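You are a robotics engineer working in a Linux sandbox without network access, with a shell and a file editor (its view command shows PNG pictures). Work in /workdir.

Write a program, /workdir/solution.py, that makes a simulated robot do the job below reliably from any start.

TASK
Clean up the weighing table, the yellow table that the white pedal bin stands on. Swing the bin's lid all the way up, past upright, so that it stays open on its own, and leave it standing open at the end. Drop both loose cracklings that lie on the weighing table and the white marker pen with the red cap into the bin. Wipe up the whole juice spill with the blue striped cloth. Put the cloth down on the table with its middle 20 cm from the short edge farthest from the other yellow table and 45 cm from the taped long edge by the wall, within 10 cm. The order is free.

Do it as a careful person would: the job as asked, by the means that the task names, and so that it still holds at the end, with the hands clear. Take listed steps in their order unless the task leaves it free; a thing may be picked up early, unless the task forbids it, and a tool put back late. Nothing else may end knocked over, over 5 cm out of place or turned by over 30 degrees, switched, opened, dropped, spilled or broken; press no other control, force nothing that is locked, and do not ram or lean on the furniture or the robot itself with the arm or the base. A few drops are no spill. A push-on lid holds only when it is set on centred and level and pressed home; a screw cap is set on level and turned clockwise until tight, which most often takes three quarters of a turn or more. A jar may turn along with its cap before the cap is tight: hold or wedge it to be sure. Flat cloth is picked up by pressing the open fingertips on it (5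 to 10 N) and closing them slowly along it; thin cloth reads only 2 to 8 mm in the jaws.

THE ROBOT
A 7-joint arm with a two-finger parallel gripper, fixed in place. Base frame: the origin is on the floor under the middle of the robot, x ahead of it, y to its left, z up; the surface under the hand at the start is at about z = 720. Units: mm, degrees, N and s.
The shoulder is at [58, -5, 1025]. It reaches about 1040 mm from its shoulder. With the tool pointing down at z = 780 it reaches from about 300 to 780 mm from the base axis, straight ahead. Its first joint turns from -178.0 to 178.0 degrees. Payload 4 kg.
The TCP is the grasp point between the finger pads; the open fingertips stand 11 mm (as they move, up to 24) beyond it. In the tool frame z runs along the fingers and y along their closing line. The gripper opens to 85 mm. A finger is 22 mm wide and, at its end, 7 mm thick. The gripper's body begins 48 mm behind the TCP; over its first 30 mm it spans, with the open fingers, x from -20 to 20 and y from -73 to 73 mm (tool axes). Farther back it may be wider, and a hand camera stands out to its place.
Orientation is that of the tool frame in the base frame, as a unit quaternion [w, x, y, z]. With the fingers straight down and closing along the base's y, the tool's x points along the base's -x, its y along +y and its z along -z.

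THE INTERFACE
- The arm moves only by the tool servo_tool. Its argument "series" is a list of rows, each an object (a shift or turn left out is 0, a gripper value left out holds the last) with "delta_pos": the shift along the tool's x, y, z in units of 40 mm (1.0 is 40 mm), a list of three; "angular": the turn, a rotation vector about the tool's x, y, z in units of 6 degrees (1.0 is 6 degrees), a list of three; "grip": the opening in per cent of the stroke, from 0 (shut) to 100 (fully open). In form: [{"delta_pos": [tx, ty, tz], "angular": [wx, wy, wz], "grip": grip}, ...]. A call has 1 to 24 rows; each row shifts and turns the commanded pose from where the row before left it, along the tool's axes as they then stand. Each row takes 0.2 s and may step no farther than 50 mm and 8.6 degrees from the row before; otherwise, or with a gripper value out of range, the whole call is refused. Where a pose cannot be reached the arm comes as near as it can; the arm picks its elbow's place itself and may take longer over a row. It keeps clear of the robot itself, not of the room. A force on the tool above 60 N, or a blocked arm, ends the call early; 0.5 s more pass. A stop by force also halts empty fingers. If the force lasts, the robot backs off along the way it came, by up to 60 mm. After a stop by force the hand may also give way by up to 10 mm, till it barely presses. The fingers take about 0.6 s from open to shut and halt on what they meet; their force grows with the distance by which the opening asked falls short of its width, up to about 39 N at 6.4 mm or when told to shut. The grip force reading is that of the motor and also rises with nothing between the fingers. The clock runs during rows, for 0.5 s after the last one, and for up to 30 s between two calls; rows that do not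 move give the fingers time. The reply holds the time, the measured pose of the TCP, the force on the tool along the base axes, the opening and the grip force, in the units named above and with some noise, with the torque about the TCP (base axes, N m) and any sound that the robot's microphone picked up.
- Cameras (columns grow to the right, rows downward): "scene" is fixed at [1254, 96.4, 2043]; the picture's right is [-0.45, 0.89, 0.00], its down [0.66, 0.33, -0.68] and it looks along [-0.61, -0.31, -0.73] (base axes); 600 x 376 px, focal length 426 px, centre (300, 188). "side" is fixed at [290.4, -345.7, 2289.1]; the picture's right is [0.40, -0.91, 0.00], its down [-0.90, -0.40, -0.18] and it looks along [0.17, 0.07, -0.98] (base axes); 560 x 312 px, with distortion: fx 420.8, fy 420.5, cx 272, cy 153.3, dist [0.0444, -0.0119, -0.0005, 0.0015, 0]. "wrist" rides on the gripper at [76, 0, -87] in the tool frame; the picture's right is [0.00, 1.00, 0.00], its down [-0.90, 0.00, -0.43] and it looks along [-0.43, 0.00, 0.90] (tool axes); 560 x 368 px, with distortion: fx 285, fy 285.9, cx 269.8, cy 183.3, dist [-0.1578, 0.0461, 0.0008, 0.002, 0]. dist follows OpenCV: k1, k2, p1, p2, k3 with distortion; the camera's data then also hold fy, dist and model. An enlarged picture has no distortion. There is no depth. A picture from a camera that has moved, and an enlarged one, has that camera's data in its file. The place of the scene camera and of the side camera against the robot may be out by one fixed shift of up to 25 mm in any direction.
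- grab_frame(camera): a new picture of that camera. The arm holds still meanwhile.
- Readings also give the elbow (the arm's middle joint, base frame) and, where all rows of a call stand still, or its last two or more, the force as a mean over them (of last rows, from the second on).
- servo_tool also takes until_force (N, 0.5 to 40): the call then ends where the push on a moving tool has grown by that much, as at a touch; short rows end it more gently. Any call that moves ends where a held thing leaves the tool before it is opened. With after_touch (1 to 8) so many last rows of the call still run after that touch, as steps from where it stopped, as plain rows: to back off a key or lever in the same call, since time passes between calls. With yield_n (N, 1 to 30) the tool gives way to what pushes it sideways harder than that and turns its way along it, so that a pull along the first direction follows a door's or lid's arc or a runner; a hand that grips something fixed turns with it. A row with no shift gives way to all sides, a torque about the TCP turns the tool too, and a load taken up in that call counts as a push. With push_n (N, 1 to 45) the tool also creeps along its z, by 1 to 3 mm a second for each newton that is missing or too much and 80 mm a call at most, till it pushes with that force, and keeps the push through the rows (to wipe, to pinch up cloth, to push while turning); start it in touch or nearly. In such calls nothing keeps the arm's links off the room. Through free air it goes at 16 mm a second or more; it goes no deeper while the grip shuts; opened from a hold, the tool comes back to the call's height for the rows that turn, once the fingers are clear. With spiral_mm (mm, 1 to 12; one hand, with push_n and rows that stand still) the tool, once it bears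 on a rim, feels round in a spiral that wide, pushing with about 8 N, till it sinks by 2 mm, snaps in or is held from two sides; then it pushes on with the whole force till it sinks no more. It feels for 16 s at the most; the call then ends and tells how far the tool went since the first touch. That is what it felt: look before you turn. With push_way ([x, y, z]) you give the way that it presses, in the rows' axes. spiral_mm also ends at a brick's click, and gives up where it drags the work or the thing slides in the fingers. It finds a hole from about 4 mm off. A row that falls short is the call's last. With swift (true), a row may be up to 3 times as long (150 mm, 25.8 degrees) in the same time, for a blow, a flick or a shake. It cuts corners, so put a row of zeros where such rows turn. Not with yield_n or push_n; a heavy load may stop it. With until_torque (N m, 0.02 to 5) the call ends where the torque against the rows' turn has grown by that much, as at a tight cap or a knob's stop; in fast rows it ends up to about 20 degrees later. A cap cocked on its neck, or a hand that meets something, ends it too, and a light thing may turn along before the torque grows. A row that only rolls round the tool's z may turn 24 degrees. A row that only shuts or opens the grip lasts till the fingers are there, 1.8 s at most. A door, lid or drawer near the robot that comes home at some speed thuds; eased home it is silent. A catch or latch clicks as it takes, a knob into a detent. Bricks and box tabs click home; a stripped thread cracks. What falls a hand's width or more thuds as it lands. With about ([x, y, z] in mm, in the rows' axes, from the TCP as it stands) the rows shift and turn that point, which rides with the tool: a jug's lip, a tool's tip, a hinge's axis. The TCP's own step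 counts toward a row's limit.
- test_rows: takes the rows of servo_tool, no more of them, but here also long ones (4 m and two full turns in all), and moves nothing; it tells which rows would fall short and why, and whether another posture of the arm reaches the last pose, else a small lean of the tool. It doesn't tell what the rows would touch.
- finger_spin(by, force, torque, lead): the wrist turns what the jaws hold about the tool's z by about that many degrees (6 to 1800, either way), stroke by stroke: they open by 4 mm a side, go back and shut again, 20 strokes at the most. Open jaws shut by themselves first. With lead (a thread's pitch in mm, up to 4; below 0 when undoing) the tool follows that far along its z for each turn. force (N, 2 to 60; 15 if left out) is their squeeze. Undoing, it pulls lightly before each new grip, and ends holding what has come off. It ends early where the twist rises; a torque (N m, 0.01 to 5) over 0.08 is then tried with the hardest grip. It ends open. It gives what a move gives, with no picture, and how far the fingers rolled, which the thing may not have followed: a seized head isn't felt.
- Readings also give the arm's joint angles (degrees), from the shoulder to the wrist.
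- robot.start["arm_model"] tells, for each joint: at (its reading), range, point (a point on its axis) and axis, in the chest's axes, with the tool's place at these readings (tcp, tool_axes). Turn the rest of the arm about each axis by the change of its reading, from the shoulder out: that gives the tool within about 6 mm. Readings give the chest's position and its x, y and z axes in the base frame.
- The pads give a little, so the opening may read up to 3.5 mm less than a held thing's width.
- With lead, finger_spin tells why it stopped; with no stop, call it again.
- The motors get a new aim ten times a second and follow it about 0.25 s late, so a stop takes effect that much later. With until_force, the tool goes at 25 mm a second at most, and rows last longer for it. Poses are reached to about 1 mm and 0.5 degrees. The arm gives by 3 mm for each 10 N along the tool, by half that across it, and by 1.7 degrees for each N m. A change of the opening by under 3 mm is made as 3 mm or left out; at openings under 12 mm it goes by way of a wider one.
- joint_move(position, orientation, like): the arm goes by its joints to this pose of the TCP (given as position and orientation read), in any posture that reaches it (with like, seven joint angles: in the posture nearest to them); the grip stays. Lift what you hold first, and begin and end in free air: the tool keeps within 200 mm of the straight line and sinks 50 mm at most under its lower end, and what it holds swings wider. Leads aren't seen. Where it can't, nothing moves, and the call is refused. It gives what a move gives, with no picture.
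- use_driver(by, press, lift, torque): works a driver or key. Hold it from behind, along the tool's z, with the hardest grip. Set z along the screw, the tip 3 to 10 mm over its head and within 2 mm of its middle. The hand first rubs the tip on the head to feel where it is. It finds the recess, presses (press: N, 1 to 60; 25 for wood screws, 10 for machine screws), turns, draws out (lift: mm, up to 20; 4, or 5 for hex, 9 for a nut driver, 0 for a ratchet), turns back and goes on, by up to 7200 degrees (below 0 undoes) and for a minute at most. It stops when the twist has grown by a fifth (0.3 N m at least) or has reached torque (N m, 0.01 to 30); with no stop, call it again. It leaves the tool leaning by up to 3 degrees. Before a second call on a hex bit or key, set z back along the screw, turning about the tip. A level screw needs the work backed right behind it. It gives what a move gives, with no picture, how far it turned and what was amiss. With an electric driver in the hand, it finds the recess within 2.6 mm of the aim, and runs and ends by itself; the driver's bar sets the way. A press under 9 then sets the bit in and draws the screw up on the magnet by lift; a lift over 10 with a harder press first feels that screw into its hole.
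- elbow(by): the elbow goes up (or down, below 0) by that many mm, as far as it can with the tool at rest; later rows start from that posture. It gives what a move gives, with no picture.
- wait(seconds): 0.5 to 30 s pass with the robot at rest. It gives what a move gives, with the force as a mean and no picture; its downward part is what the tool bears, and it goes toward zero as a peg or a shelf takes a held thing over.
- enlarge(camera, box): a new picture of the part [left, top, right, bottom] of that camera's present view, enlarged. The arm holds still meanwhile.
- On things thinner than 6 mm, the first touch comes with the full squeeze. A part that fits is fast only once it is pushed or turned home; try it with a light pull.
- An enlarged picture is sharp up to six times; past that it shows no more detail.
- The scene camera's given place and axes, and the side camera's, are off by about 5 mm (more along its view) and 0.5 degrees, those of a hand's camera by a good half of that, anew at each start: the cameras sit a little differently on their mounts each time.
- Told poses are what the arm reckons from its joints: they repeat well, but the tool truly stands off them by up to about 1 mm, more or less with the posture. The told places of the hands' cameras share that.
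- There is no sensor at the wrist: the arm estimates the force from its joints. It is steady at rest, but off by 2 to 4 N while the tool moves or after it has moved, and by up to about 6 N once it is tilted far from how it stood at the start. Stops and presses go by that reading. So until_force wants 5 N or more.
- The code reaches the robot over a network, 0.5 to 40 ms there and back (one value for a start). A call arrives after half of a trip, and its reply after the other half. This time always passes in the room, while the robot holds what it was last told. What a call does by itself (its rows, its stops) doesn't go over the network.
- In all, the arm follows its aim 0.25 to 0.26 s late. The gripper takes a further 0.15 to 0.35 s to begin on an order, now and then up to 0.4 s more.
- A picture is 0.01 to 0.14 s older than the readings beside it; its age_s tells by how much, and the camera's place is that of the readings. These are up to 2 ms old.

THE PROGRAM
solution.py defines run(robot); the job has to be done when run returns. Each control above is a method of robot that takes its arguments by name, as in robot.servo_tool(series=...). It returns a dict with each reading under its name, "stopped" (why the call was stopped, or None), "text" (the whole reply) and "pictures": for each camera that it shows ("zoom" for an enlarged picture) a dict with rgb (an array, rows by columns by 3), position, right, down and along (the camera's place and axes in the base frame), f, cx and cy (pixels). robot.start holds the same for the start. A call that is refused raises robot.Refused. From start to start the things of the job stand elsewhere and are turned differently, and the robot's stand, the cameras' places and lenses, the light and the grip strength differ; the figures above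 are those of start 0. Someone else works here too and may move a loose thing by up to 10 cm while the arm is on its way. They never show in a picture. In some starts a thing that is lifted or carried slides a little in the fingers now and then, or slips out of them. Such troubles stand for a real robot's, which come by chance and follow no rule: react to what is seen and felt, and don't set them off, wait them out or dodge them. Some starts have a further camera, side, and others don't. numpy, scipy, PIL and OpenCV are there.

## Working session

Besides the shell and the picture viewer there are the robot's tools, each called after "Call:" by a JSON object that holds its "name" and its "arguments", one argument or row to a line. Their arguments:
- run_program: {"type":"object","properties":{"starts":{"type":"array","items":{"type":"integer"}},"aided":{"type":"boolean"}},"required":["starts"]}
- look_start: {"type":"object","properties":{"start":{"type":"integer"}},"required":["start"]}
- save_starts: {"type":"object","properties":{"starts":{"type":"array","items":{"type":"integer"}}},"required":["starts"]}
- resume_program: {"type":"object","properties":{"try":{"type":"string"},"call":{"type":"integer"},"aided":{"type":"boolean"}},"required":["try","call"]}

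Start 0 reads:
time: 0.0
position: [489.0, 87.5, 1129.4]
orientation: [0.001, 0.0, 1.0, 0.0]
force: [0.0, 0.0, 0.0]
wrist_torque: [0.0, 0.0, 0.0]
gripper_width: 85.1
grasp_force: 0.0
joint angles: [-20.0, 24.2, -52.1, 69.5, 18.9, 94.7, 152.1]
elbow: [215.0, -65.0, 1411.0]
chest position: [-0.1, -0.1, 1024.8]
chest axes: [[1.0, 0.0, 0.0], [0.0, 1.0, 0.0], [0.0, 0.0, 1.0]]
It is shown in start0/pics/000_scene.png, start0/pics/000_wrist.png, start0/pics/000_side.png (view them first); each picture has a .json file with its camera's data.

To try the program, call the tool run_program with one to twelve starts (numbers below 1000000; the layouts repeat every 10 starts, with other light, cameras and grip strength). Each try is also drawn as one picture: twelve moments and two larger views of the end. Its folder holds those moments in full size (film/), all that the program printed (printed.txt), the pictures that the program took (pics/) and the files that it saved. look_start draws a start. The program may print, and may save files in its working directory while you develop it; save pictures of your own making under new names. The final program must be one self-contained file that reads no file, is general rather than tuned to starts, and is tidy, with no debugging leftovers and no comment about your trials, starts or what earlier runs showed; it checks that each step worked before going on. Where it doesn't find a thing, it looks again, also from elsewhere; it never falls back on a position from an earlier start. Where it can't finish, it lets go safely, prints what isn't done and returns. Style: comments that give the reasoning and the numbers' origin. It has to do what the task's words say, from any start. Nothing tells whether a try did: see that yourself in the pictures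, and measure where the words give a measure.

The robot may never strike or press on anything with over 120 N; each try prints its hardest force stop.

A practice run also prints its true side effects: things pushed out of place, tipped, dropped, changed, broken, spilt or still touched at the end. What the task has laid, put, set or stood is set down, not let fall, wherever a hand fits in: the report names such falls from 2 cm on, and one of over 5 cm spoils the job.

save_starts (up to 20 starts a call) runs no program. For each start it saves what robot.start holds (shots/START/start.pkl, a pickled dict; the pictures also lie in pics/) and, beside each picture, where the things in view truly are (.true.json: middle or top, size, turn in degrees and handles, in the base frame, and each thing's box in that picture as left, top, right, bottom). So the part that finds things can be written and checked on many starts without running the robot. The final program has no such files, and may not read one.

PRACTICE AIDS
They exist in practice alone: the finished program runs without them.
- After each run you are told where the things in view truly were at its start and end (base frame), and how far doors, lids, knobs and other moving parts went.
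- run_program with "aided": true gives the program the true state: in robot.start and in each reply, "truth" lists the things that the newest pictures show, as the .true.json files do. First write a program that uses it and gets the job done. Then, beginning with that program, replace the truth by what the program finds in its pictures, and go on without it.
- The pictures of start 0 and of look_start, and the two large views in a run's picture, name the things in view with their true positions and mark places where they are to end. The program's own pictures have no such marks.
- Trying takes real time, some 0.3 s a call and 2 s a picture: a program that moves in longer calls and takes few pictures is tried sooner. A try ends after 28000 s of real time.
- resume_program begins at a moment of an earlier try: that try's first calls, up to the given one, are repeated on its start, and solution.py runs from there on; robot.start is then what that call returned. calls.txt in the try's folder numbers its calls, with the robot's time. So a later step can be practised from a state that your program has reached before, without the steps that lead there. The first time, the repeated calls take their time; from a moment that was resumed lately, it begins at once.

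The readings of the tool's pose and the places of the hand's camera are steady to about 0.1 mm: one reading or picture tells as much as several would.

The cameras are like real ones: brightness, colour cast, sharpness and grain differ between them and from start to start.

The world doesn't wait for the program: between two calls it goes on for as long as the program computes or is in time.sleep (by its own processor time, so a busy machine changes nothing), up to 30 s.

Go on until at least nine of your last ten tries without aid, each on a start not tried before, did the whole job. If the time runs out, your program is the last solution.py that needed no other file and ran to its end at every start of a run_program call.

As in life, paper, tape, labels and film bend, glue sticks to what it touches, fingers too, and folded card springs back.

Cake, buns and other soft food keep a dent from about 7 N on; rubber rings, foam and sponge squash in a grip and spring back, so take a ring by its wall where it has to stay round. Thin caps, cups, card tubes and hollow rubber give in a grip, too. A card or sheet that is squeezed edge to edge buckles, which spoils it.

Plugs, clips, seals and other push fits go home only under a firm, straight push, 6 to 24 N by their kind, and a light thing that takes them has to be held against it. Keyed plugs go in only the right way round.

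```bash
cd /workdir; ls -laR . | head -50; cat start0/pics/*.json; nproc; free -g; python3 -c "import cv2, numpy, scipy; print(cv2.__version__, numpy.__version__, scipy.__version__)"; python3 --version
```

```text
.:
total 16
drwxr-xr-x  4 agent agent 4096 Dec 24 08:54 .
drwxr-xr-x 22 root  root  4096 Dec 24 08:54 ..
drwxr-xr-x  2 agent agent 4096 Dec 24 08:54 pics
drwxr-xr-x  3 agent agent 4096 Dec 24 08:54 start0

./pics:
total 8
drwxr-xr-x 2 agent agent 4096 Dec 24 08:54 .
drwxr-xr-x 4 agent agent 4096 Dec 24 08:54 ..

./start0:
total 12
drwxr-xr-x 3 agent agent 4096 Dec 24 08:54 .
drwxr-xr-x 4 agent agent 4096 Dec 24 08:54 ..
drwxr-xr-x 2 agent agent 4096 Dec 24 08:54 pics

./start0/pics:
total 900
drwxr-xr-x 2 agent agent   4096 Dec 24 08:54 .
drwxr-xr-x 3 agent agent   4096 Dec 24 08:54 ..
-rw-r--r-- 1 agent agent    193 Jan  1  1970 000_scene.json
-rw-r--r-- 1 agent agent 377631 Jan  1  1970 000_scene.png
-rw-r--r-- 1 agent agent    276 Jan  1  1970 000_side.json
-rw-r--r-- 1 agent agent 250062 Jan  1  1970 000_side.png
-rw-r--r-- 1 agent agent    269 Jan  1  1970 000_wrist.json
-rw-r--r-- 1 agent agent 265460 Jan  1  1970 000_wrist.png
{"position": [1254.0, 96.4, 2043.0], "right": [-0.451, 0.8925, 0.0], "down": [0.655, 0.331, -0.6793], "along": [-0.6063, -0.3064, -0.7339], "f": 426.5, "cx": 300.0, "cy": 188.0, "age_s": 0.018}{"position": [290.4, -345.7, 2289.1], "right": [0.4036, -0.9149, 0.0], "down": [-0.8992, -0.3967, -0.1846], "along": [0.1689, 0.0745, -0.9828], "f": 420.8, "cx": 272.0, "cy": 153.3, "fy": 420.5, "dist": [0.0444, -0.0119, -0.0005, 0.0015, 0], "model": "radial", "age_s": 0.041}{"position": [412.2, 88.2, 1216.5], "right": [0.0006, 1.0, 0.0006], "down": [0.9025, -0.0009, 0.4308], "along": [0.4308, 0.0003, -0.9025], "f": 285.0, "cx": 269.8, "cy":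 183.3, "fy": 285.9, "dist": [-0.1578, 0.0461, 0.0008, 0.002, 0], "model": "radial", "age_s": 0.033}2
               total        used        free      shared  buff/cache   available
Mem:               3           0           3           0           0           3
Swap:              0           0           0
4.12.0 2.3.5 1.16.1
Python 3.13.15
```

View /workdir/start0/pics/000_scene.png

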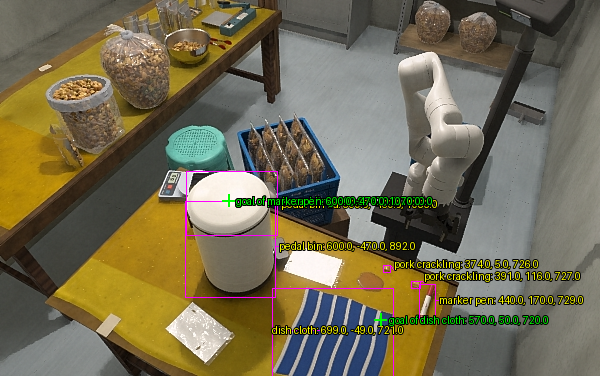

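View /workdir/start0/pics/000_wrist.png

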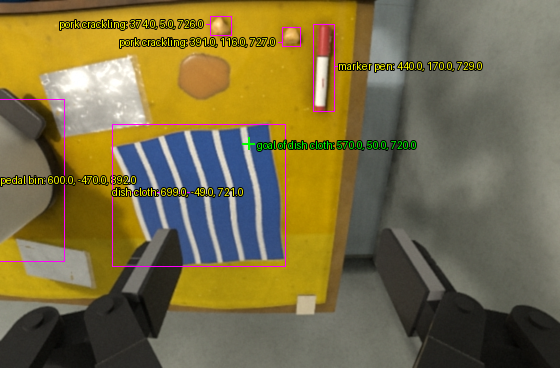

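View /workdir/start0/pics/000_side.png

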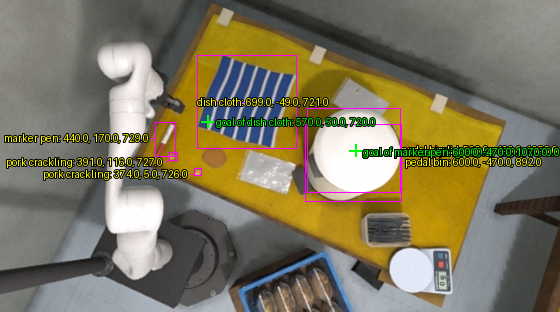

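Call:
{"name": "save_starts", "arguments": {
  "starts": [0,1,2,3,4,5,6,7,8,9,10,11,12,13,14,15,16,17,18,19]
}}

```text
shots/0: start.pkl, pics/000_scene.true.json, pics/000_wrist.true.json, pics/000_side.true.json
shots/1: start.pkl, pics/000_scene.true.json, pics/000_wrist.true.json, pics/000_side.true.json
shots/2: start.pkl, pics/000_scene.true.json, pics/000_wrist.true.json, pics/000_side.true.json
shots/3: start.pkl, pics/000_scene.true.json, pics/000_wrist.true.json, pics/000_side.true.json
shots/4: start.pkl, pics/000_scene.true.json, pics/000_wrist.true.json, pics/000_side.true.json
shots/5: start.pkl, pics/000_scene.true.json, pics/000_wrist.true.json, pics/000_side.true.json
shots/6: start.pkl, pics/000_scene.true.json, pics/000_wrist.true.json, pics/000_side.true.json
shots/7: start.pkl, pics/000_scene.true.json, pics/000_wrist.true.json, pics/000_side.true.json
shots/8: start.pkl, pics/000_scene.true.json, pics/000_wrist.true.json, pics/000_side.true.json
shots/9: start.pkl, pics/000_scene.true.json, pics/000_wrist.true.json, pics/000_side.true.json
shots/10: start.pkl, pics/000_scene.true.json, pics/000_wrist.true.json, pics/000_side.true.json
shots/11: start.pkl, pics/000_scene.true.json, pics/000_wrist.true.json, pics/000_side.true.json
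shots/12: start.pkl, pics/000_scene.true.json, pics/000_wrist.true.json, pics/000_side.true.json
shots/13: start.pkl, pics/000_scene.true.json, pics/000_wrist.true.json, pics/000_side.true.json
shots/14: start.pkl, pics/000_scene.true.json, pics/000_wrist.true.json, pics/000_side.true.json
shots/15: start.pkl, pics/000_scene.true.json, pics/000_wrist.true.json, pics/000_side.true.json
shots/16: start.pkl, pics/000_scene.true.json, pics/000_wrist.true.json, pics/000_side.true.json
shots/17: start.pkl, pics/000_scene.true.json, pics/000_wrist.true.json, pics/000_side.true.json
shots/18: start.pkl, pics/000_scene.true.json, pics/000_wrist.true.json, pics/000_side.true.json
shots/19: start.pkl, pics/000_scene.true.json, pics/000_wrist.true.json, pics/000_side.true.json
```

```bash
cd /workdir; ls -la shots/0 shots/0/pics; cat shots/0/pics/*.true.json; python3 -c "
import pickle
d=pickle.load(open('shots/0/start.pkl','rb'))
for k,v in d.items():
    if k=='pictures':
        for c,p in v.items():
            print(c,{a:(b if a!='rgb' else (b.shape,b.dtype)) for a,b in p.items()})
    else: print(k,v)
"
```

```text
shots/0:
total 1792
drwxr-xr-x  3 agent agent    4096 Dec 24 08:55 .
drwxr-xr-x 22 agent agent    4096 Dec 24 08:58 ..
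drwxr-xr-x  2 agent agent    4096 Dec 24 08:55 pics
-rw-r--r--  1 agent agent 1822481 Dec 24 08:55 start.pkl

shots/0/pics:
total 920
drwxr-xr-x 2 agent agent   4096 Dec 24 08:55 .
drwxr-xr-x 3 agent agent   4096 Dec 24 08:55 ..
-rw-r--r-- 1 agent agent    193 Jan  1  1970 000_scene.json
-rw-r--r-- 1 agent agent 380477 Jan  1  1970 000_scene.png
-rw-r--r-- 1 agent agent   1396 Jan  1  1970 000_scene.true.json
-rw-r--r-- 1 agent agent    276 Jan  1  1970 000_side.json
-rw-r--r-- 1 agent agent 253736 Jan  1  1970 000_side.png
-rw-r--r-- 1 agent agent   1395 Jan  1  1970 000_side.true.json
-rw-r--r-- 1 agent agent    269 Jan  1  1970 000_wrist.json
-rw-r--r-- 1 agent agent 270500 Jan  1  1970 000_wrist.png
-rw-r--r-- 1 agent agent   1360 Jan  1  1970 000_wrist.true.json
{"time_s": 0.0, "things": [{"name": "pedal bin lid", "centre": [599.0, -469.0, 1083.0], "handles": [[503.0, -373.0, 1071.0]], "moves": "turns", "axis": [0.71, 0.71, 0.0], "pivot": [688.0, -558.0, 1069.0], "now": -0.0, "shut_open": [0.0, 94.0], "box": [186, 171, 277, 235]}, {"name": "pork crackling", "centre": [391.0, 116.0, 727.0], "size": [27.0, 28.0, 13.0], "yaw": -168.0, "tilt": 0, "foot_top_z": [720.0, 733.0], "box": [411, 281, 420, 288]}, {"name": "pedal bin", "centre": [600.0, -470.0, 892.0], "size": [250.0, 250.0, 345.0], "yaw": -135.0, "tilt": 0, "foot_top_z": [720.0, 1065.0], "box": [185, 201, 275, 297]}, {"name": "pork crackling", "centre": [374.0, 5.0, 726.0], "size": [29.0, 28.0, 12.0], "yaw": -81.0, "tilt": 0, "foot_top_z": [720.0, 732.0], "box": [383, 265, 390, 272]}, {"name": "marker pen", "centre": [440.0, 170.0, 729.0], "size": [135.0, 20.0, 18.0], "yaw": -180.0, "tilt": 0, "foot_top_z": [720.0, 738.0], "box": [419, 284, 435, 320]}, {"name": "dish cloth", "centre": [699.0, -49.0, 721.0], "corners":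 [[533.0, 81.0, 721.0], [573.0, -219.0, 721.0], [875.0, -185.0, 721.0], [835.0, 116.0, 721.0]], "top_z": 722.0, "own_corners": [[875.0, -185.0, 721.0], [835.0, 116.0, 721.0], [533.0, 81.0, 721.0], [573.0, -219.0, 721.0]], "lies_open": 1.0, "box": [272, 288, 393, 376]}, {"name": "weighing table", "top": [730.0, -300.0, 720.0], "size": [900.0, 440.0], "yaw": 90.0}]}{"time_s": 0.0, "things": [{"name": "pedal bin lid", "centre": [599.0, -469.0, 1083.0], "handles": [[503.0, -373.0, 1071.0]], "moves": "turns", "axis": [0.71, 0.71, 0.0], "pivot": [688.0, -558.0, 1069.0], "now": -0.0, "shut_open": [0.0, 94.0], "box": [307, 108, 400, 192]}, {"name": "pork crackling", "centre": [391.0, 116.0, 727.0], "size": [27.0, 28.0, 13.0], "yaw": -168.0, "tilt": 0, "foot_top_z": [720.0, 733.0], "box": [169, 152, 177, 160]}, {"name": "pedal bin", "centre": [600.0, -470.0, 892.0], "size": [250.0, 250.0, 345.0], "yaw": -135.0, "tilt": 0, "foot_top_z": [720.0, 1065.0], "box": [305, 124, 401, 201]}, {"name": "pork crackling", "centre": [374.0, 5.0, 726.0], "size": [29.0, 28.0, 12.0], "yaw": -81.0, "tilt": 0, "foot_top_z": [720.0, 732.0], "box": [194, 168, 201, 175]}, {"name": "marker pen", "centre": [440.0, 170.0, 729.0], "size": [135.0, 20.0, 18.0], "yaw": -180.0, "tilt": 0, "foot_top_z": [720.0, 738.0], "box": [155, 122, 175, 156]}, {"name": "dish cloth", "centre": [699.0, -49.0, 721.0], "corners": [[533.0, 81.0, 721.0], [573.0, -219.0, 721.0], [875.0, -185.0, 721.0], [835.0, 116.0, 721.0]], "top_z": 722.0, "own_corners": [[875.0, -185.0, 721.0], [835.0, 116.0, 721.0], [533.0, 81.0, 721.0], [573.0, -219.0, 721.0]], "lies_open": 1.0, "box": [197, 55, 296, 148]}, {"name": "weighing table", "top": [730.0, -300.0, 720.0], "size": [900.0, 440.0], "yaw": 90.0}]}{"time_s": 0.0, "things": [{"name": "pedal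 bin lid", "centre": [599.0, -469.0, 1083.0], "handles": [[503.0, -373.0, 1071.0]], "moves": "turns", "axis": [0.71, 0.71, 0.0], "pivot": [688.0, -558.0, 1069.0], "now": -0.0, "shut_open": [0.0, 94.0]}, {"name": "pork crackling", "centre": [391.0, 116.0, 727.0], "size": [27.0, 28.0, 13.0], "yaw": -168.0, "tilt": 0, "foot_top_z": [720.0, 733.0], "box": [282, 27, 300, 46]}, {"name": "pedal bin", "centre": [600.0, -470.0, 892.0], "size": [250.0, 250.0, 345.0], "yaw": -135.0, "tilt": 0, "foot_top_z": [720.0, 1065.0], "box": [-19, 99, 64, 261]}, {"name": "pork crackling", "centre": [374.0, 5.0, 726.0], "size": [29.0, 28.0, 12.0], "yaw": -81.0, "tilt": 0, "foot_top_z": [720.0, 732.0], "box": [210, 16, 231, 35]}, {"name": "marker pen", "centre": [440.0, 170.0, 729.0], "size": [135.0, 20.0, 18.0], "yaw": -180.0, "tilt": 0, "foot_top_z": [720.0, 738.0], "box": [313, 24, 334, 111]}, {"name": "dish cloth", "centre": [699.0, -49.0, 721.0], "corners": [[533.0, 81.0, 721.0], [573.0, -219.0, 721.0], [875.0, -185.0, 721.0], [835.0, 116.0, 721.0]], "top_z": 722.0, "own_corners": [[875.0, -185.0, 721.0], [835.0, 116.0, 721.0], [533.0, 81.0, 721.0], [573.0, -219.0, 721.0]], "lies_open": 1.0, "box": [112, 124, 285, 266]}, {"name": "weighing table", "top": [730.0, -300.0, 720.0], "size": [900.0, 440.0], "yaw": 90.0}]}stopped None
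text time: 0.0
position: [489.0, 87.5, 1129.4]
orientation: [0.001, 0.0, 1.0, 0.0]
force: [0.0, 0.0, 0.0]
wrist_torque: [0.0, 0.0, 0.0]
gripper_width: 85.1
grasp_force: 0.0
joint angles: [-20.0, 24.2, -52.1, 69.5, 18.9, 94.7, 152.1]
elbow: [215.0, -65.0, 1411.0]
chest position: [-0.1, -0.1, 1024.8]
chest axes: [[1.0, 0.0, 0.0], [0.0, 1.0, 0.0], [0.0, 0.0, 1.0]]
time 0.0
position [489.0, 87.5, 1129.4]
orientation [0.001, 0.0, 1.0, 0.0]
force [0.0, 0.0, 0.0]
wrist_torque [0.0, 0.0, 0.0]
gripper_width 85.1
grasp_force 0.0
joint angles [-20.0, 24.2, -52.1, 69.5, 18.9, 94.7, 152.1]
elbow [215.0, -65.0, 1411.0]
chest position [-0.1, -0.1, 1024.8]
chest axes [[1.0, 0.0, 0.0], [0.0, 1.0, 0.0], [0.0, 0.0, 1.0]]
scene {'position': array([1254. ,   96.4, 2043. ]), 'right': array([-0.451 ,  0.8925,  0.    ]), 'down': array([ 0.655 ,  0.331 , -0.6793]), 'along': array([-0.6063, -0.3064, -0.7339]), 'f': 426.5, 'cx': 300.0, 'cy': 188.0, 'age_s': 0.018, 'rgb': ((376, 600, 3), dtype('uint8'))}
wrist {'position': array([ 412.2,   88.2, 1216.5]), 'right': array([6.e-04, 1.e+00, 6.e-04]), 'down': array([ 9.025e-01, -9.000e-04,  4.308e-01]), 'along': array([ 4.308e-01,  3.000e-04, -9.025e-01]), 'f': 285.0, 'cx': 269.8, 'cy': 183.3, 'fy': 285.9, 'dist': array([-0.1578,  0.0461,  0.0008,  0.002 ,  0.    ]), 'model': 'radial', 'age_s': 0.033, 'rgb': ((368, 560, 3), dtype('uint8'))}
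side {'position': array([ 290.4, -345.7, 2289.1]), 'right': array([ 0.4036, -0.9149,  0.    ]), 'down': array([-0.8992, -0.3967, -0.1846]), 'along': array([ 0.1689,  0.0745, -0.9828]), 'f': 420.8, 'cx': 272.0, 'cy': 153.3, 'fy': 420.5, 'dist': array([ 0.0444, -0.0119, -0.0005,  0.0015,  0.    ]), 'model': 'radial', 'age_s': 0.041, 'rgb': ((312, 560, 3), dtype('uint8'))}
arm_model {'at': [-20.02, 24.17, -52.15, 69.51, 18.92, 94.73, 152.08], 'range': [[-175.0, 175.0], [-126.0, 126.0], [-175.0, 175.0], [2.0, 145.0], [-175.0, 175.0], [-117.0, 117.0], [-175.0, 175.0]], 'point': [[60.0, 0.0, -128.4], [58.2, -5.1, 0.0], [136.9, -40.5, 191.9], [214.8, -64.8, 385.9], [395.4, 37.7, 405.5], [488.6, 87.2, 414.4], [488.8, 87.5, 247.0]], 'axis': [[0.0, 0.0, 1.0], [0.3424, 0.9396, 0.0], [-0.3846, 0.1402, -0.9124], [-0.4668, 0.8232, 0.3232], [-0.8806, -0.4663, -0.084], [-0.468, 0.8837, 0.0001], [-0.0014, -0.0008, 1.0]], 'slides': [False, False, False, False, False, False, False], 'tcp': [489.0, 87.6, 104.9], 'tool_axes': [[-1.0, 0.0003, -0.0014], [0.0003, 1.0, 0.0008], [0.0014, 0.0008, -1.0]]}
```

```bash
cd /workdir; cat > mont.py <<'E'
import pickle,json,numpy as np,cv2,sys
for cam in ['scene','wrist','side']:
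    ims=[]
    for s in range(10):
        d=pickle.load(open(f'shots/{s}/start.pkl','rb'))
        im=d['pictures'][cam]['rgb'][:,:,::-1].copy()
        cv2.putText(im,str(s),(5,20),0,0.7,(0,0,255),2)
        c=np.zeros((400,640,3),np.uint8); h,w=im.shape[:2]; c[:min(h,400),:min(w,640)]=im[:400,:640]
        ims.append(c)
    ims+= [ims[0]*0]*2
    cv2.imwrite(f'pics/m_{cam}.png',np.vstack([np.hstack(ims[i:i+3]) for i in range(0,12,3)]))
for s in range(20):
    d=pickle.load(open(f'shots/{s}/start.pkl','rb'))
    print('==',s,d['position'],d['orientation'],d['joint angles'],d['chest position'],{c:(p['rgb'].shape[:2],p['position'].tolist(),p['f']) for c,p in d['pictures'].items()})
    if s<11:
      for t in json.load(open(f'shots/{s}/pics/000_scene.true.json'))['things']:
        t.pop('box',None); t.pop('own_corners',None); print('   ',t)
E
python3 mont.py
```

```text
== 0 [489.0, 87.5, 1129.4] [0.001, 0.0, 1.0, 0.0] [-20.0, 24.2, -52.1, 69.5, 18.9, 94.7, 152.1] [-0.1, -0.1, 1024.8] {'scene': ((376, 600), [1254.0, 96.4, 2043.0], 426.5), 'wrist': ((368, 560), [412.2, 88.2, 1216.5], 285.0), 'side': ((312, 560), [290.4, -345.7, 2289.1], 420.8)}
    {'name': 'pedal bin lid', 'centre': [599.0, -469.0, 1083.0], 'handles': [[503.0, -373.0, 1071.0]], 'moves': 'turns', 'axis': [0.71, 0.71, 0.0], 'pivot': [688.0, -558.0, 1069.0], 'now': -0.0, 'shut_open': [0.0, 94.0]}
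    {'name': 'pork crackling', 'centre': [391.0, 116.0, 727.0], 'size': [27.0, 28.0, 13.0], 'yaw': -168.0, 'tilt': 0, 'foot_top_z': [720.0, 733.0]}
    {'name': 'pedal bin', 'centre': [600.0, -470.0, 892.0], 'size': [250.0, 250.0, 345.0], 'yaw': -135.0, 'tilt': 0, 'foot_top_z': [720.0, 1065.0]}
    {'name': 'pork crackling', 'centre': [374.0, 5.0, 726.0], 'size': [29.0, 28.0, 12.0], 'yaw': -81.0, 'tilt': 0, 'foot_top_z': [720.0, 732.0]}
    {'name': 'marker pen', 'centre': [440.0, 170.0, 729.0], 'size': [135.0, 20.0, 18.0], 'yaw': -180.0, 'tilt': 0, 'foot_top_z': [720.0, 738.0]}
    {'name': 'dish cloth', 'centre': [699.0, -49.0, 721.0], 'corners': [[533.0, 81.0, 721.0], [573.0, -219.0, 721.0], [875.0, -185.0, 721.0], [835.0, 116.0, 721.0]], 'top_z': 722.0, 'lies_open': 1.0}
    {'name': 'weighing table', 'top': [730.0, -300.0, 720.0], 'size': [900.0, 440.0], 'yaw': 90.0}
== 1 [373.0, 14.4, 1129.3] [0.001, 0.0, 1.0, 0.0] [-118.0, -39.6, -61.0, 90.1, -35.9, 107.9, -128.9] [0.2, 0.0, 1025.0] {'scene': ((376, 600), [-341.2, -767.1, 1796.2], 438.0), 'wrist': ((368, 560), [297.6, 13.5, 1216.0], 285.0), 'side': ((312, 560), [810.1, -225.9, 2300.4], 420.8)}
    {'name': 'pedal bin lid', 'centre': [549.0, -519.0, 1083.0], 'handles': [[453.0, -423.0, 1071.0]], 'moves': 'turns', 'axis': [0.71, 0.71, 0.0], 'pivot': [638.0, -608.0, 1069.0], 'now': -0.0, 'shut_open': [0.0, 94.0]}
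    {'name': 'pork crackling', 'centre': [335.0, 42.0, 727.0], 'size': [27.0, 28.0, 13.0], 'yaw': 73.0, 'tilt': 0, 'foot_top_z': [720.0, 733.0]}
    {'name': 'pedal bin', 'centre': [550.0, -520.0, 892.0], 'size': [250.0, 250.0, 345.0], 'yaw': -135.0, 'tilt': 0, 'foot_top_z': [720.0, 1065.0]}
    {'name': 'pork crackling', 'centre': [335.0, -190.0, 726.0], 'size': [29.0, 28.0, 12.0], 'yaw': -45.0, 'tilt': 0, 'foot_top_z': [720.0, 732.0]}
    {'name': 'marker pen', 'centre': [390.0, 120.0, 729.0], 'size': [135.0, 20.0, 18.0], 'yaw': -180.0, 'tilt': 0, 'foot_top_z': [720.0, 738.0]}
    {'name': 'dish cloth', 'centre': [649.0, -99.0, 721.0], 'corners': [[483.0, 31.0, 721.0], [523.0, -269.0, 721.0], [825.0, -235.0, 721.0], [785.0, 66.0, 721.0]], 'top_z': 722.0, 'lies_open': 1.0}
    {'name': 'weighing table', 'top': [680.0, -350.0, 720.0], 'size': [900.0, 440.0], 'yaw': 90.0}
== 2 [492.2, 68.6, 1129.7] [0.0, -0.001, 1.0, 0.001] [-23.8, 25.0, -55.0, 69.5, 20.3, 95.2, 153.5] [-0.2, 0.1, 1024.9] {'scene': ((376, 600), [103.2, -1037.4, 1922.0], 502.1), 'wrist': ((368, 560), [415.4, 67.0, 1216.5], 285.0), 'side': ((312, 560), [549.5, -711.3, 2236.4], 315.6)}
    {'name': 'pedal bin lid', 'centre': [549.0, -469.0, 1083.0], 'handles': [[453.0, -373.0, 1071.0]], 'moves': 'turns', 'axis': [0.71, 0.71, 0.0], 'pivot': [638.0, -558.0, 1069.0], 'now': -0.0, 'shut_open': [0.0, 94.0]}
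    {'name': 'pork crackling', 'centre': [306.0, 132.0, 727.0], 'size': [27.0, 28.0, 13.0], 'yaw': 3.0, 'tilt': 0, 'foot_top_z': [720.0, 733.0]}
    {'name': 'pedal bin', 'centre': [550.0, -470.0, 892.0], 'size': [250.0, 250.0, 345.0], 'yaw': -135.0, 'tilt': 0, 'foot_top_z': [720.0, 1065.0]}
    {'name': 'pork crackling', 'centre': [390.0, -109.0, 726.0], 'size': [29.0, 28.0, 12.0], 'yaw': -170.0, 'tilt': 0, 'foot_top_z': [720.0, 732.0]}
    {'name': 'marker pen', 'centre': [390.0, 170.0, 729.0], 'size': [135.0, 20.0, 18.0], 'yaw': -180.0, 'tilt': 0, 'foot_top_z': [720.0, 738.0]}
    {'name': 'dish cloth', 'centre': [649.0, -49.0, 721.0], 'corners': [[483.0, 81.0, 721.0], [523.0, -219.0, 721.0], [825.0, -185.0, 721.0], [785.0, 116.0, 721.0]], 'top_z': 722.0, 'lies_open': 1.0}
    {'name': 'weighing table', 'top': [680.0, -300.0, 720.0], 'size': [900.0, 440.0], 'yaw': 90.0}
== 3 [370.8, -45.7, 1129.3] [0.0, 0.0, 1.0, 0.0] [-75.3, 28.8, -104.6, 89.8, 28.1, 97.2, 152.6] [-0.0, -0.2, 1024.7] {'scene': ((376, 600), [-565.2, -843.8, 2021.5], 516.5), 'wrist': ((368, 560), [294.7, -44.7, 1216.1], 285.0), 'side': ((312, 560), [322.9, -666.2, 2308.7], 420.8)}
    {'name': 'pedal bin lid', 'centre': [21.0, -685.0, 1083.0], 'handles': [[21.0, -549.0, 1071.0]], 'moves': 'turns', 'axis': [1.0, 0.0, 0.0], 'pivot': [21.0, -811.0, 1069.0], 'now': -0.0, 'shut_open': [0.0, 94.0]}
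    {'name': 'pork crackling', 'centre': [346.0, -46.0, 727.0], 'size': [27.0, 28.0, 13.0], 'yaw': -20.0, 'tilt': 0, 'foot_top_z': [720.0, 733.0]}
    {'name': 'pedal bin', 'centre': [21.0, -686.0, 892.0], 'size': [250.0, 250.0, 345.0], 'yaw': -180.0, 'tilt': 0, 'foot_top_z': [720.0, 1065.0]}
    {'name': 'pork crackling', 'centre': [150.0, -229.0, 726.0], 'size': [29.0, 28.0, 12.0], 'yaw': 61.0, 'tilt': 0, 'foot_top_z': [720.0, 732.0]}
    {'name': 'marker pen', 'centre': [361.0, -120.0, 729.0], 'size': [135.0, 20.0, 18.0], 'yaw': 135.0, 'tilt': 0, 'foot_top_z': [720.0, 738.0]}
    {'name': 'dish cloth', 'centre': [389.0, -458.0, 721.0], 'corners': [[364.0, -249.0, 721.0], [180.0, -489.0, 721.0], [417.0, -678.0, 721.0], [602.0, -438.0, 721.0]], 'top_z': 722.0, 'lies_open': 1.0}
    {'name': 'weighing table', 'top': [233.0, -658.0, 720.0], 'size': [900.0, 440.0], 'yaw': 45.0}
== 4 [492.7, 68.1, 1129.5] [0.001, 0.0, 1.0, 0.001] [-23.8, 25.0, -54.9, 69.4, 20.3, 95.1, 153.5] [-0.1, -0.1, 1024.9] {'scene': ((376, 600), [1225.6, 466.1, 2305.4], 516.5), 'wrist': ((368, 560), [416.6, 69.1, 1216.3], 285.0), 'side': ((312, 560), [201.0, -429.8, 2270.3], 420.8)}
    {'name': 'pedal bin lid', 'centre': [549.0, -469.0, 1083.0], 'handles': [[453.0, -373.0, 1071.0]], 'moves': 'turns', 'axis': [0.71, 0.71, 0.0], 'pivot': [638.0, -558.0, 1069.0], 'now': -0.0, 'shut_open': [0.0, 94.0]}
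    {'name': 'pork crackling', 'centre': [377.0, 231.0, 727.0], 'size': [27.0, 28.0, 13.0], 'yaw': -80.0, 'tilt': 0, 'foot_top_z': [720.0, 733.0]}
    {'name': 'pedal bin', 'centre': [550.0, -470.0, 892.0], 'size': [250.0, 250.0, 345.0], 'yaw': -135.0, 'tilt': 0, 'foot_top_z': [720.0, 1065.0]}
    {'name': 'pork crackling', 'centre': [306.0, -204.0, 726.0], 'size': [29.0, 28.0, 12.0], 'yaw': 89.0, 'tilt': 0, 'foot_top_z': [720.0, 732.0]}
    {'name': 'marker pen', 'centre': [390.0, 170.0, 729.0], 'size': [135.0, 20.0, 18.0], 'yaw': -180.0, 'tilt': 0, 'foot_top_z': [720.0, 738.0]}
    {'name': 'dish cloth', 'centre': [649.0, -49.0, 721.0], 'corners': [[483.0, 81.0, 721.0], [523.0, -219.0, 721.0], [825.0, -185.0, 721.0], [785.0, 116.0, 721.0]], 'top_z': 722.0, 'lies_open': 1.0}
    {'name': 'weighing table', 'top': [680.0, -300.0, 720.0], 'size': [900.0, 440.0], 'yaw': 90.0}
== 5 [371.8, 26.3, 1129.3] [0.0, 0.0, 1.0, 0.0] [6.3, -0.2, 1.7, 91.5, 0.0, 88.8, 175.3] [0.0, 0.1, 1024.8] {'scene': ((376, 600), [-372.6, -802.8, 1752.9], 430.7), 'wrist': ((368, 560), [294.2, 27.5, 1216.0], 285.0), 'side': ((312, 560), [53.6, -450.2, 2235.3], 420.8)}
    {'name': 'pedal bin lid', 'centre': [499.0, -469.0, 1083.0], 'handles': [[403.0, -373.0, 1071.0]], 'moves': 'turns', 'axis': [0.71, 0.71, 0.0], 'pivot': [588.0, -558.0, 1069.0], 'now': -0.0, 'shut_open': [0.0, 94.0]}
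    {'name': 'pork crackling', 'centre': [304.0, 79.0, 727.0], 'size': [27.0, 28.0, 13.0], 'yaw': 3.0, 'tilt': 0, 'foot_top_z': [720.0, 733.0]}
    {'name': 'pedal bin', 'centre': [500.0, -470.0, 892.0], 'size': [250.0, 250.0, 345.0], 'yaw': -135.0, 'tilt': 0, 'foot_top_z': [720.0, 1065.0]}
    {'name': 'pork crackling', 'centre': [276.0, -207.0, 726.0], 'size': [29.0, 28.0, 12.0], 'yaw': -88.0, 'tilt': 0, 'foot_top_z': [720.0, 732.0]}
    {'name': 'marker pen', 'centre': [340.0, 170.0, 729.0], 'size': [135.0, 20.0, 18.0], 'yaw': -180.0, 'tilt': 0, 'foot_top_z': [720.0, 738.0]}
    {'name': 'dish cloth', 'centre': [599.0, -49.0, 721.0], 'corners': [[433.0, 81.0, 721.0], [473.0, -219.0, 721.0], [775.0, -185.0, 721.0], [735.0, 116.0, 721.0]], 'top_z': 722.0, 'lies_open': 1.0}
    {'name': 'weighing table', 'top': [630.0, -300.0, 720.0], 'size': [900.0, 440.0], 'yaw': 90.0}
== 6 [370.1, -52.2, 1129.3] [0.0, -0.001, 1.0, 0.0] [-75.7, 30.1, -105.7, 89.7, 29.2, 98.0, 152.3] [0.1, -0.0, 1024.8] {'scene': ((376, 600), [-510.3, -414.7, 2116.8], 516.5), 'wrist': ((368, 560), [293.3, -53.4, 1216.2], 285.0), 'side': ((312, 560), [531.0, -608.2, 2268.5], 420.8)}
    {'name': 'pedal bin lid', 'centre': [21.0, -685.0, 1083.0], 'handles': [[21.0, -549.0, 1071.0]], 'moves': 'turns', 'axis': [1.0, 0.0, 0.0], 'pivot': [21.0, -811.0, 1069.0], 'now': -0.0, 'shut_open': [0.0, 94.0]}
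    {'name': 'pork crackling', 'centre': [316.0, -232.0, 727.0], 'size': [27.0, 28.0, 13.0], 'yaw': -167.0, 'tilt': 0, 'foot_top_z': [720.0, 733.0]}
    {'name': 'pedal bin', 'centre': [21.0, -686.0, 892.0], 'size': [250.0, 250.0, 345.0], 'yaw': -180.0, 'tilt': 0, 'foot_top_z': [720.0, 1065.0]}
    {'name': 'pork crackling', 'centre': [140.0, -211.0, 726.0], 'size': [29.0, 28.0, 12.0], 'yaw': -53.0, 'tilt': 0, 'foot_top_z': [720.0, 732.0]}
    {'name': 'marker pen', 'centre': [361.0, -120.0, 729.0], 'size': [135.0, 20.0, 18.0], 'yaw': 135.0, 'tilt': 0, 'foot_top_z': [720.0, 738.0]}
    {'name': 'dish cloth', 'centre': [389.0, -458.0, 721.0], 'corners': [[364.0, -249.0, 721.0], [180.0, -489.0, 721.0], [417.0, -678.0, 721.0], [602.0, -438.0, 721.0]], 'top_z': 722.0, 'lies_open': 1.0}
    {'name': 'weighing table', 'top': [233.0, -658.0, 720.0], 'size': [900.0, 440.0], 'yaw': 45.0}
== 7 [371.1, 32.4, 1129.2] [0.0, 0.0, 1.0, 0.0] [-56.6, 35.6, -110.7, 90.0, 33.8, 101.9, 129.5] [0.0, -0.2, 1025.0] {'scene': ((376, 600), [-68.4, -1207.9, 2210.7], 516.5), 'wrist': ((368, 560), [295.4, 33.7, 1216.0], 285.0), 'side': ((312, 560), [524.5, -28.1, 2311.4], 386.5)}
    {'name': 'pedal bin lid', 'centre': [499.0, -469.0, 1083.0], 'handles': [[403.0, -373.0, 1071.0]], 'moves': 'turns', 'axis': [0.71, 0.71, 0.0], 'pivot': [588.0, -558.0, 1069.0], 'now': -0.0, 'shut_open': [0.0, 94.0]}
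    {'name': 'pork crackling', 'centre': [353.0, 233.0, 727.0], 'size': [27.0, 28.0, 13.0], 'yaw': -46.0, 'tilt': 0, 'foot_top_z': [720.0, 733.0]}
    {'name': 'pedal bin', 'centre': [500.0, -470.0, 892.0], 'size': [250.0, 250.0, 345.0], 'yaw': -135.0, 'tilt': 0, 'foot_top_z': [720.0, 1065.0]}
    {'name': 'pork crackling', 'centre': [275.0, -283.0, 726.0], 'size': [29.0, 28.0, 12.0], 'yaw': -110.0, 'tilt': 0, 'foot_top_z': [720.0, 732.0]}
    {'name': 'marker pen', 'centre': [340.0, 170.0, 729.0], 'size': [135.0, 20.0, 18.0], 'yaw': -180.0, 'tilt': 0, 'foot_top_z': [720.0, 738.0]}
    {'name': 'dish cloth', 'centre': [599.0, -49.0, 721.0], 'corners': [[433.0, 81.0, 721.0], [473.0, -219.0, 721.0], [775.0, -185.0, 721.0], [735.0, 116.0, 721.0]], 'top_z': 722.0, 'lies_open': 1.0}
    {'name': 'weighing table', 'top': [630.0, -300.0, 720.0], 'size': [900.0, 440.0], 'yaw': 90.0}
== 8 [487.1, 95.9, 1129.2] [0.0, 0.0, 1.0, 0.0] [-17.9, 23.6, -50.0, 69.6, 17.9, 94.5, 151.8] [0.1, 0.0, 1024.7] {'scene': ((376, 600), [-40.5, -1039.2, 1826.0], 476.1), 'wrist': ((368, 560), [411.6, 96.0, 1216.3], 285.0), 'side': ((312, 560), [959.0, -228.9, 2244.5], 392.9)}
    {'name': 'pedal bin lid', 'centre': [549.0, -469.0, 1083.0], 'handles': [[453.0, -373.0, 1071.0]], 'moves': 'turns', 'axis': [0.71, 0.71, 0.0], 'pivot': [638.0, -558.0, 1069.0], 'now': -0.0, 'shut_open': [0.0, 94.0]}
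    {'name': 'pork crackling', 'centre': [470.0, 224.0, 727.0], 'size': [27.0, 28.0, 13.0], 'yaw': -79.0, 'tilt': 0, 'foot_top_z': [720.0, 733.0]}
    {'name': 'pedal bin', 'centre': [550.0, -470.0, 892.0], 'size': [250.0, 250.0, 345.0], 'yaw': -135.0, 'tilt': 0, 'foot_top_z': [720.0, 1065.0]}
    {'name': 'pork crackling', 'centre': [416.0, 81.0, 726.0], 'size': [29.0, 28.0, 12.0], 'yaw': -70.0, 'tilt': 0, 'foot_top_z': [720.0, 732.0]}
    {'name': 'marker pen', 'centre': [390.0, 170.0, 729.0], 'size': [135.0, 20.0, 18.0], 'yaw': -180.0, 'tilt': 0, 'foot_top_z': [720.0, 738.0]}
    {'name': 'dish cloth', 'centre': [649.0, -49.0, 721.0], 'corners': [[483.0, 81.0, 721.0], [523.0, -219.0, 721.0], [825.0, -185.0, 721.0], [785.0, 116.0, 721.0]], 'top_z': 722.0, 'lies_open': 1.0}
    {'name': 'weighing table', 'top': [680.0, -300.0, 720.0], 'size': [900.0, 440.0], 'yaw': 90.0}
== 9 [373.2, 15.3, 1128.8] [0.001, -0.001, 1.0, 0.0] [-117.8, -39.6, -61.0, 90.2, -36.0, 107.8, -128.9] [-0.2, 0.0, 1025.1] {'scene': ((376, 600), [-294.0, -636.8, 1954.8], 470.2), 'wrist': ((368, 560), [296.4, 14.4, 1215.4], 285.0), 'side': ((312, 560), [208.2, -564.2, 2257.4], 420.8)}
    {'name': 'pedal bin lid', 'centre': [499.0, -469.0, 1083.0], 'handles': [[403.0, -373.0, 1071.0]], 'moves': 'turns', 'axis': [0.71, 0.71, 0.0], 'pivot': [588.0, -558.0, 1069.0], 'now': -0.0, 'shut_open': [0.0, 94.0]}
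    {'name': 'pork crackling', 'centre': [285.0, -117.0, 727.0], 'size': [27.0, 28.0, 13.0], 'yaw': 162.0, 'tilt': 0, 'foot_top_z': [720.0, 733.0]}
    {'name': 'pedal bin', 'centre': [500.0, -470.0, 892.0], 'size': [250.0, 250.0, 345.0], 'yaw': -135.0, 'tilt': 0, 'foot_top_z': [720.0, 1065.0]}
    {'name': 'pork crackling', 'centre': [275.0, -186.0, 726.0], 'size': [29.0, 28.0, 12.0], 'yaw': 142.0, 'tilt': 0, 'foot_top_z': [720.0, 732.0]}
    {'name': 'marker pen', 'centre': [340.0, 170.0, 729.0], 'size': [135.0, 20.0, 18.0], 'yaw': -180.0, 'tilt': 0, 'foot_top_z': [720.0, 738.0]}
    {'name': 'dish cloth', 'centre': [599.0, -49.0, 721.0], 'corners': [[433.0, 81.0, 721.0], [473.0, -219.0, 721.0], [775.0, -185.0, 721.0], [735.0, 116.0, 721.0]], 'top_z': 722.0, 'lies_open': 1.0}
    {'name': 'weighing table', 'top': [630.0, -300.0, 720.0], 'size': [900.0, 440.0], 'yaw': 90.0}
== 10 [489.2, 87.3, 1129.5] [0.001, 0.002, 1.0, 0.001] [-20.1, 24.2, -52.1, 69.5, 18.9, 94.7, 151.9] [-0.2, 0.1, 1024.8] {'scene': ((376, 600), [-88.4, -813.8, 1948.0], 503.9), 'wrist': ((368, 560), [412.7, 88.5, 1216.0], 285.0), 'side': ((312, 560), [512.0, -535.5, 2292.0], 416.2)}
    {'name': 'pedal bin lid', 'centre': [599.0, -469.0, 1083.0], 'handles': [[503.0, -373.0, 1071.0]], 'moves': 'turns', 'axis': [0.71, 0.71, 0.0], 'pivot': [688.0, -558.0, 1069.0], 'now': -0.0, 'shut_open': [0.0, 94.0]}
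    {'name': 'pork crackling', 'centre': [391.0, 116.0, 727.0], 'size': [27.0, 28.0, 13.0], 'yaw': -168.0, 'tilt': 0, 'foot_top_z': [720.0, 733.0]}
    {'name': 'pedal bin', 'centre': [600.0, -470.0, 892.0], 'size': [250.0, 250.0, 345.0], 'yaw': -135.0, 'tilt': 0, 'foot_top_z': [720.0, 1065.0]}
    {'name': 'pork crackling', 'centre': [374.0, 5.0, 726.0], 'size': [29.0, 28.0, 12.0], 'yaw': -81.0, 'tilt': 0, 'foot_top_z': [720.0, 732.0]}
    {'name': 'marker pen', 'centre': [440.0, 170.0, 729.0], 'size': [135.0, 20.0, 18.0], 'yaw': -180.0, 'tilt': 0, 'foot_top_z': [720.0, 738.0]}
    {'name': 'dish cloth', 'centre': [699.0, -49.0, 721.0], 'corners': [[533.0, 81.0, 721.0], [573.0, -219.0, 721.0], [875.0, -185.0, 721.0], [835.0, 116.0, 721.0]], 'top_z': 722.0, 'lies_open': 1.0}
    {'name': 'weighing table', 'top': [730.0, -300.0, 720.0], 'size': [900.0, 440.0], 'yaw': 90.0}
== 11 [372.9, 14.0, 1129.4] [0.001, 0.0, 1.0, -0.001] [-117.9, -39.6, -61.0, 90.1, -35.9, 107.9, -128.9] [-0.1, -0.0, 1024.7] {'scene': ((376, 600), [-204.4, -848.0, 1894.0], 501.0), 'wrist': ((368, 560), [295.7, 13.8, 1216.1], 285.0), 'side': ((312, 560), [735.9, -280.3, 2317.7], 420.8)}
== 12 [492.9, 67.5, 1129.4] [0.001, 0.0, 1.0, 0.0] [-23.9, 25.0, -54.9, 69.4, 20.4, 95.1, 153.5] [-0.1, 0.2, 1024.9] {'scene': ((376, 600), [12.8, -1021.4, 1882.2], 496.2), 'wrist': ((368, 560), [415.6, 66.8, 1216.2], 285.0), 'side': ((312, 560), [399.4, -543.9, 2286.1], 420.8)}
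== 13 [370.5, -45.4, 1129.3] [0.0, 0.001, 1.0, 0.0] [-75.3, 28.8, -104.6, 89.8, 28.0, 97.2, 152.5] [-0.2, 0.0, 1024.8] {'scene': ((376, 600), [-659.9, -697.6, 1979.6], 516.5), 'wrist': ((368, 560), [295.3, -45.9, 1216.1], 285.0), 'side': ((312, 560), [514.5, -353.0, 2263.9], 320.3)}
== 14 [493.0, 68.4, 1130.2] [0.002, -0.001, 1.0, 0.0] [-23.8, 25.0, -54.9, 69.4, 20.4, 95.1, 153.6] [-0.2, 0.1, 1024.9] {'scene': ((376, 600), [50.7, -1000.6, 1928.1], 516.5), 'wrist': ((368, 560), [417.1, 67.9, 1216.8], 285.0), 'side': ((312, 560), [354.9, -448.3, 2300.8], 420.8)}
== 15 [372.0, 26.5, 1129.3] [0.0, 0.0, 1.0, 0.0] [6.3, -0.2, 1.6, 91.5, 0.0, 88.8, 175.3] [-0.1, -0.1, 1024.7] {'scene': ((376, 600), [-101.8, -788.5, 2026.0], 516.5), 'wrist': ((368, 560), [295.2, 25.5, 1216.1], 285.0), 'side': ((312, 560), [384.1, -464.3, 2309.2], 420.8)}
== 16 [370.1, -52.5, 1130.4] [0.001, 0.0, 1.0, -0.001] [-75.8, 30.0, -105.7, 89.6, 29.2, 98.1, 152.2] [0.1, 0.1, 1024.8] {'scene': ((376, 600), [-529.1, -972.8, 1990.7], 467.4), 'wrist': ((368, 560), [294.4, -52.1, 1216.8], 285.0), 'side': ((312, 560), [610.9, -514.8, 2243.2], 373.0)}
== 17 [371.2, 32.3, 1129.4] [0.0, 0.0, 1.0, 0.0] [-56.6, 35.6, -110.7, 90.0, 33.8, 101.9, 129.5] [-0.2, -0.0, 1024.8] {'scene': ((376, 600), [-76.1, -1015.2, 1856.9], 474.3), 'wrist': ((368, 560), [296.0, 32.0, 1216.1], 285.0), 'side': ((312, 560), [756.6, -24.7, 2277.7], 420.8)}
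== 18 [486.9, 95.5, 1129.0] [0.0, -0.001, 1.0, -0.001] [-17.9, 23.7, -50.1, 69.6, 18.0, 94.5, 151.9] [0.1, -0.1, 1024.6] {'scene': ((376, 600), [1129.2, 246.2, 2027.4], 402.4), 'wrist': ((368, 560), [411.5, 95.0, 1215.9], 285.0), 'side': ((312, 560), [432.5, -629.7, 2263.9], 420.8)}
== 19 [372.8, 14.8, 1129.2] [0.001, 0.0, 1.0, 0.0] [-117.9, -39.6, -61.0, 90.1, -35.9, 107.9, -128.9] [0.0, 0.2, 1024.5] {'scene': ((376, 600), [977.3, 243.0, 2113.2], 437.7), 'wrist': ((368, 560), [296.2, 13.9, 1216.0], 285.0), 'side': ((312, 560), [204.3, -876.6, 2110.8], 420.8)}
```

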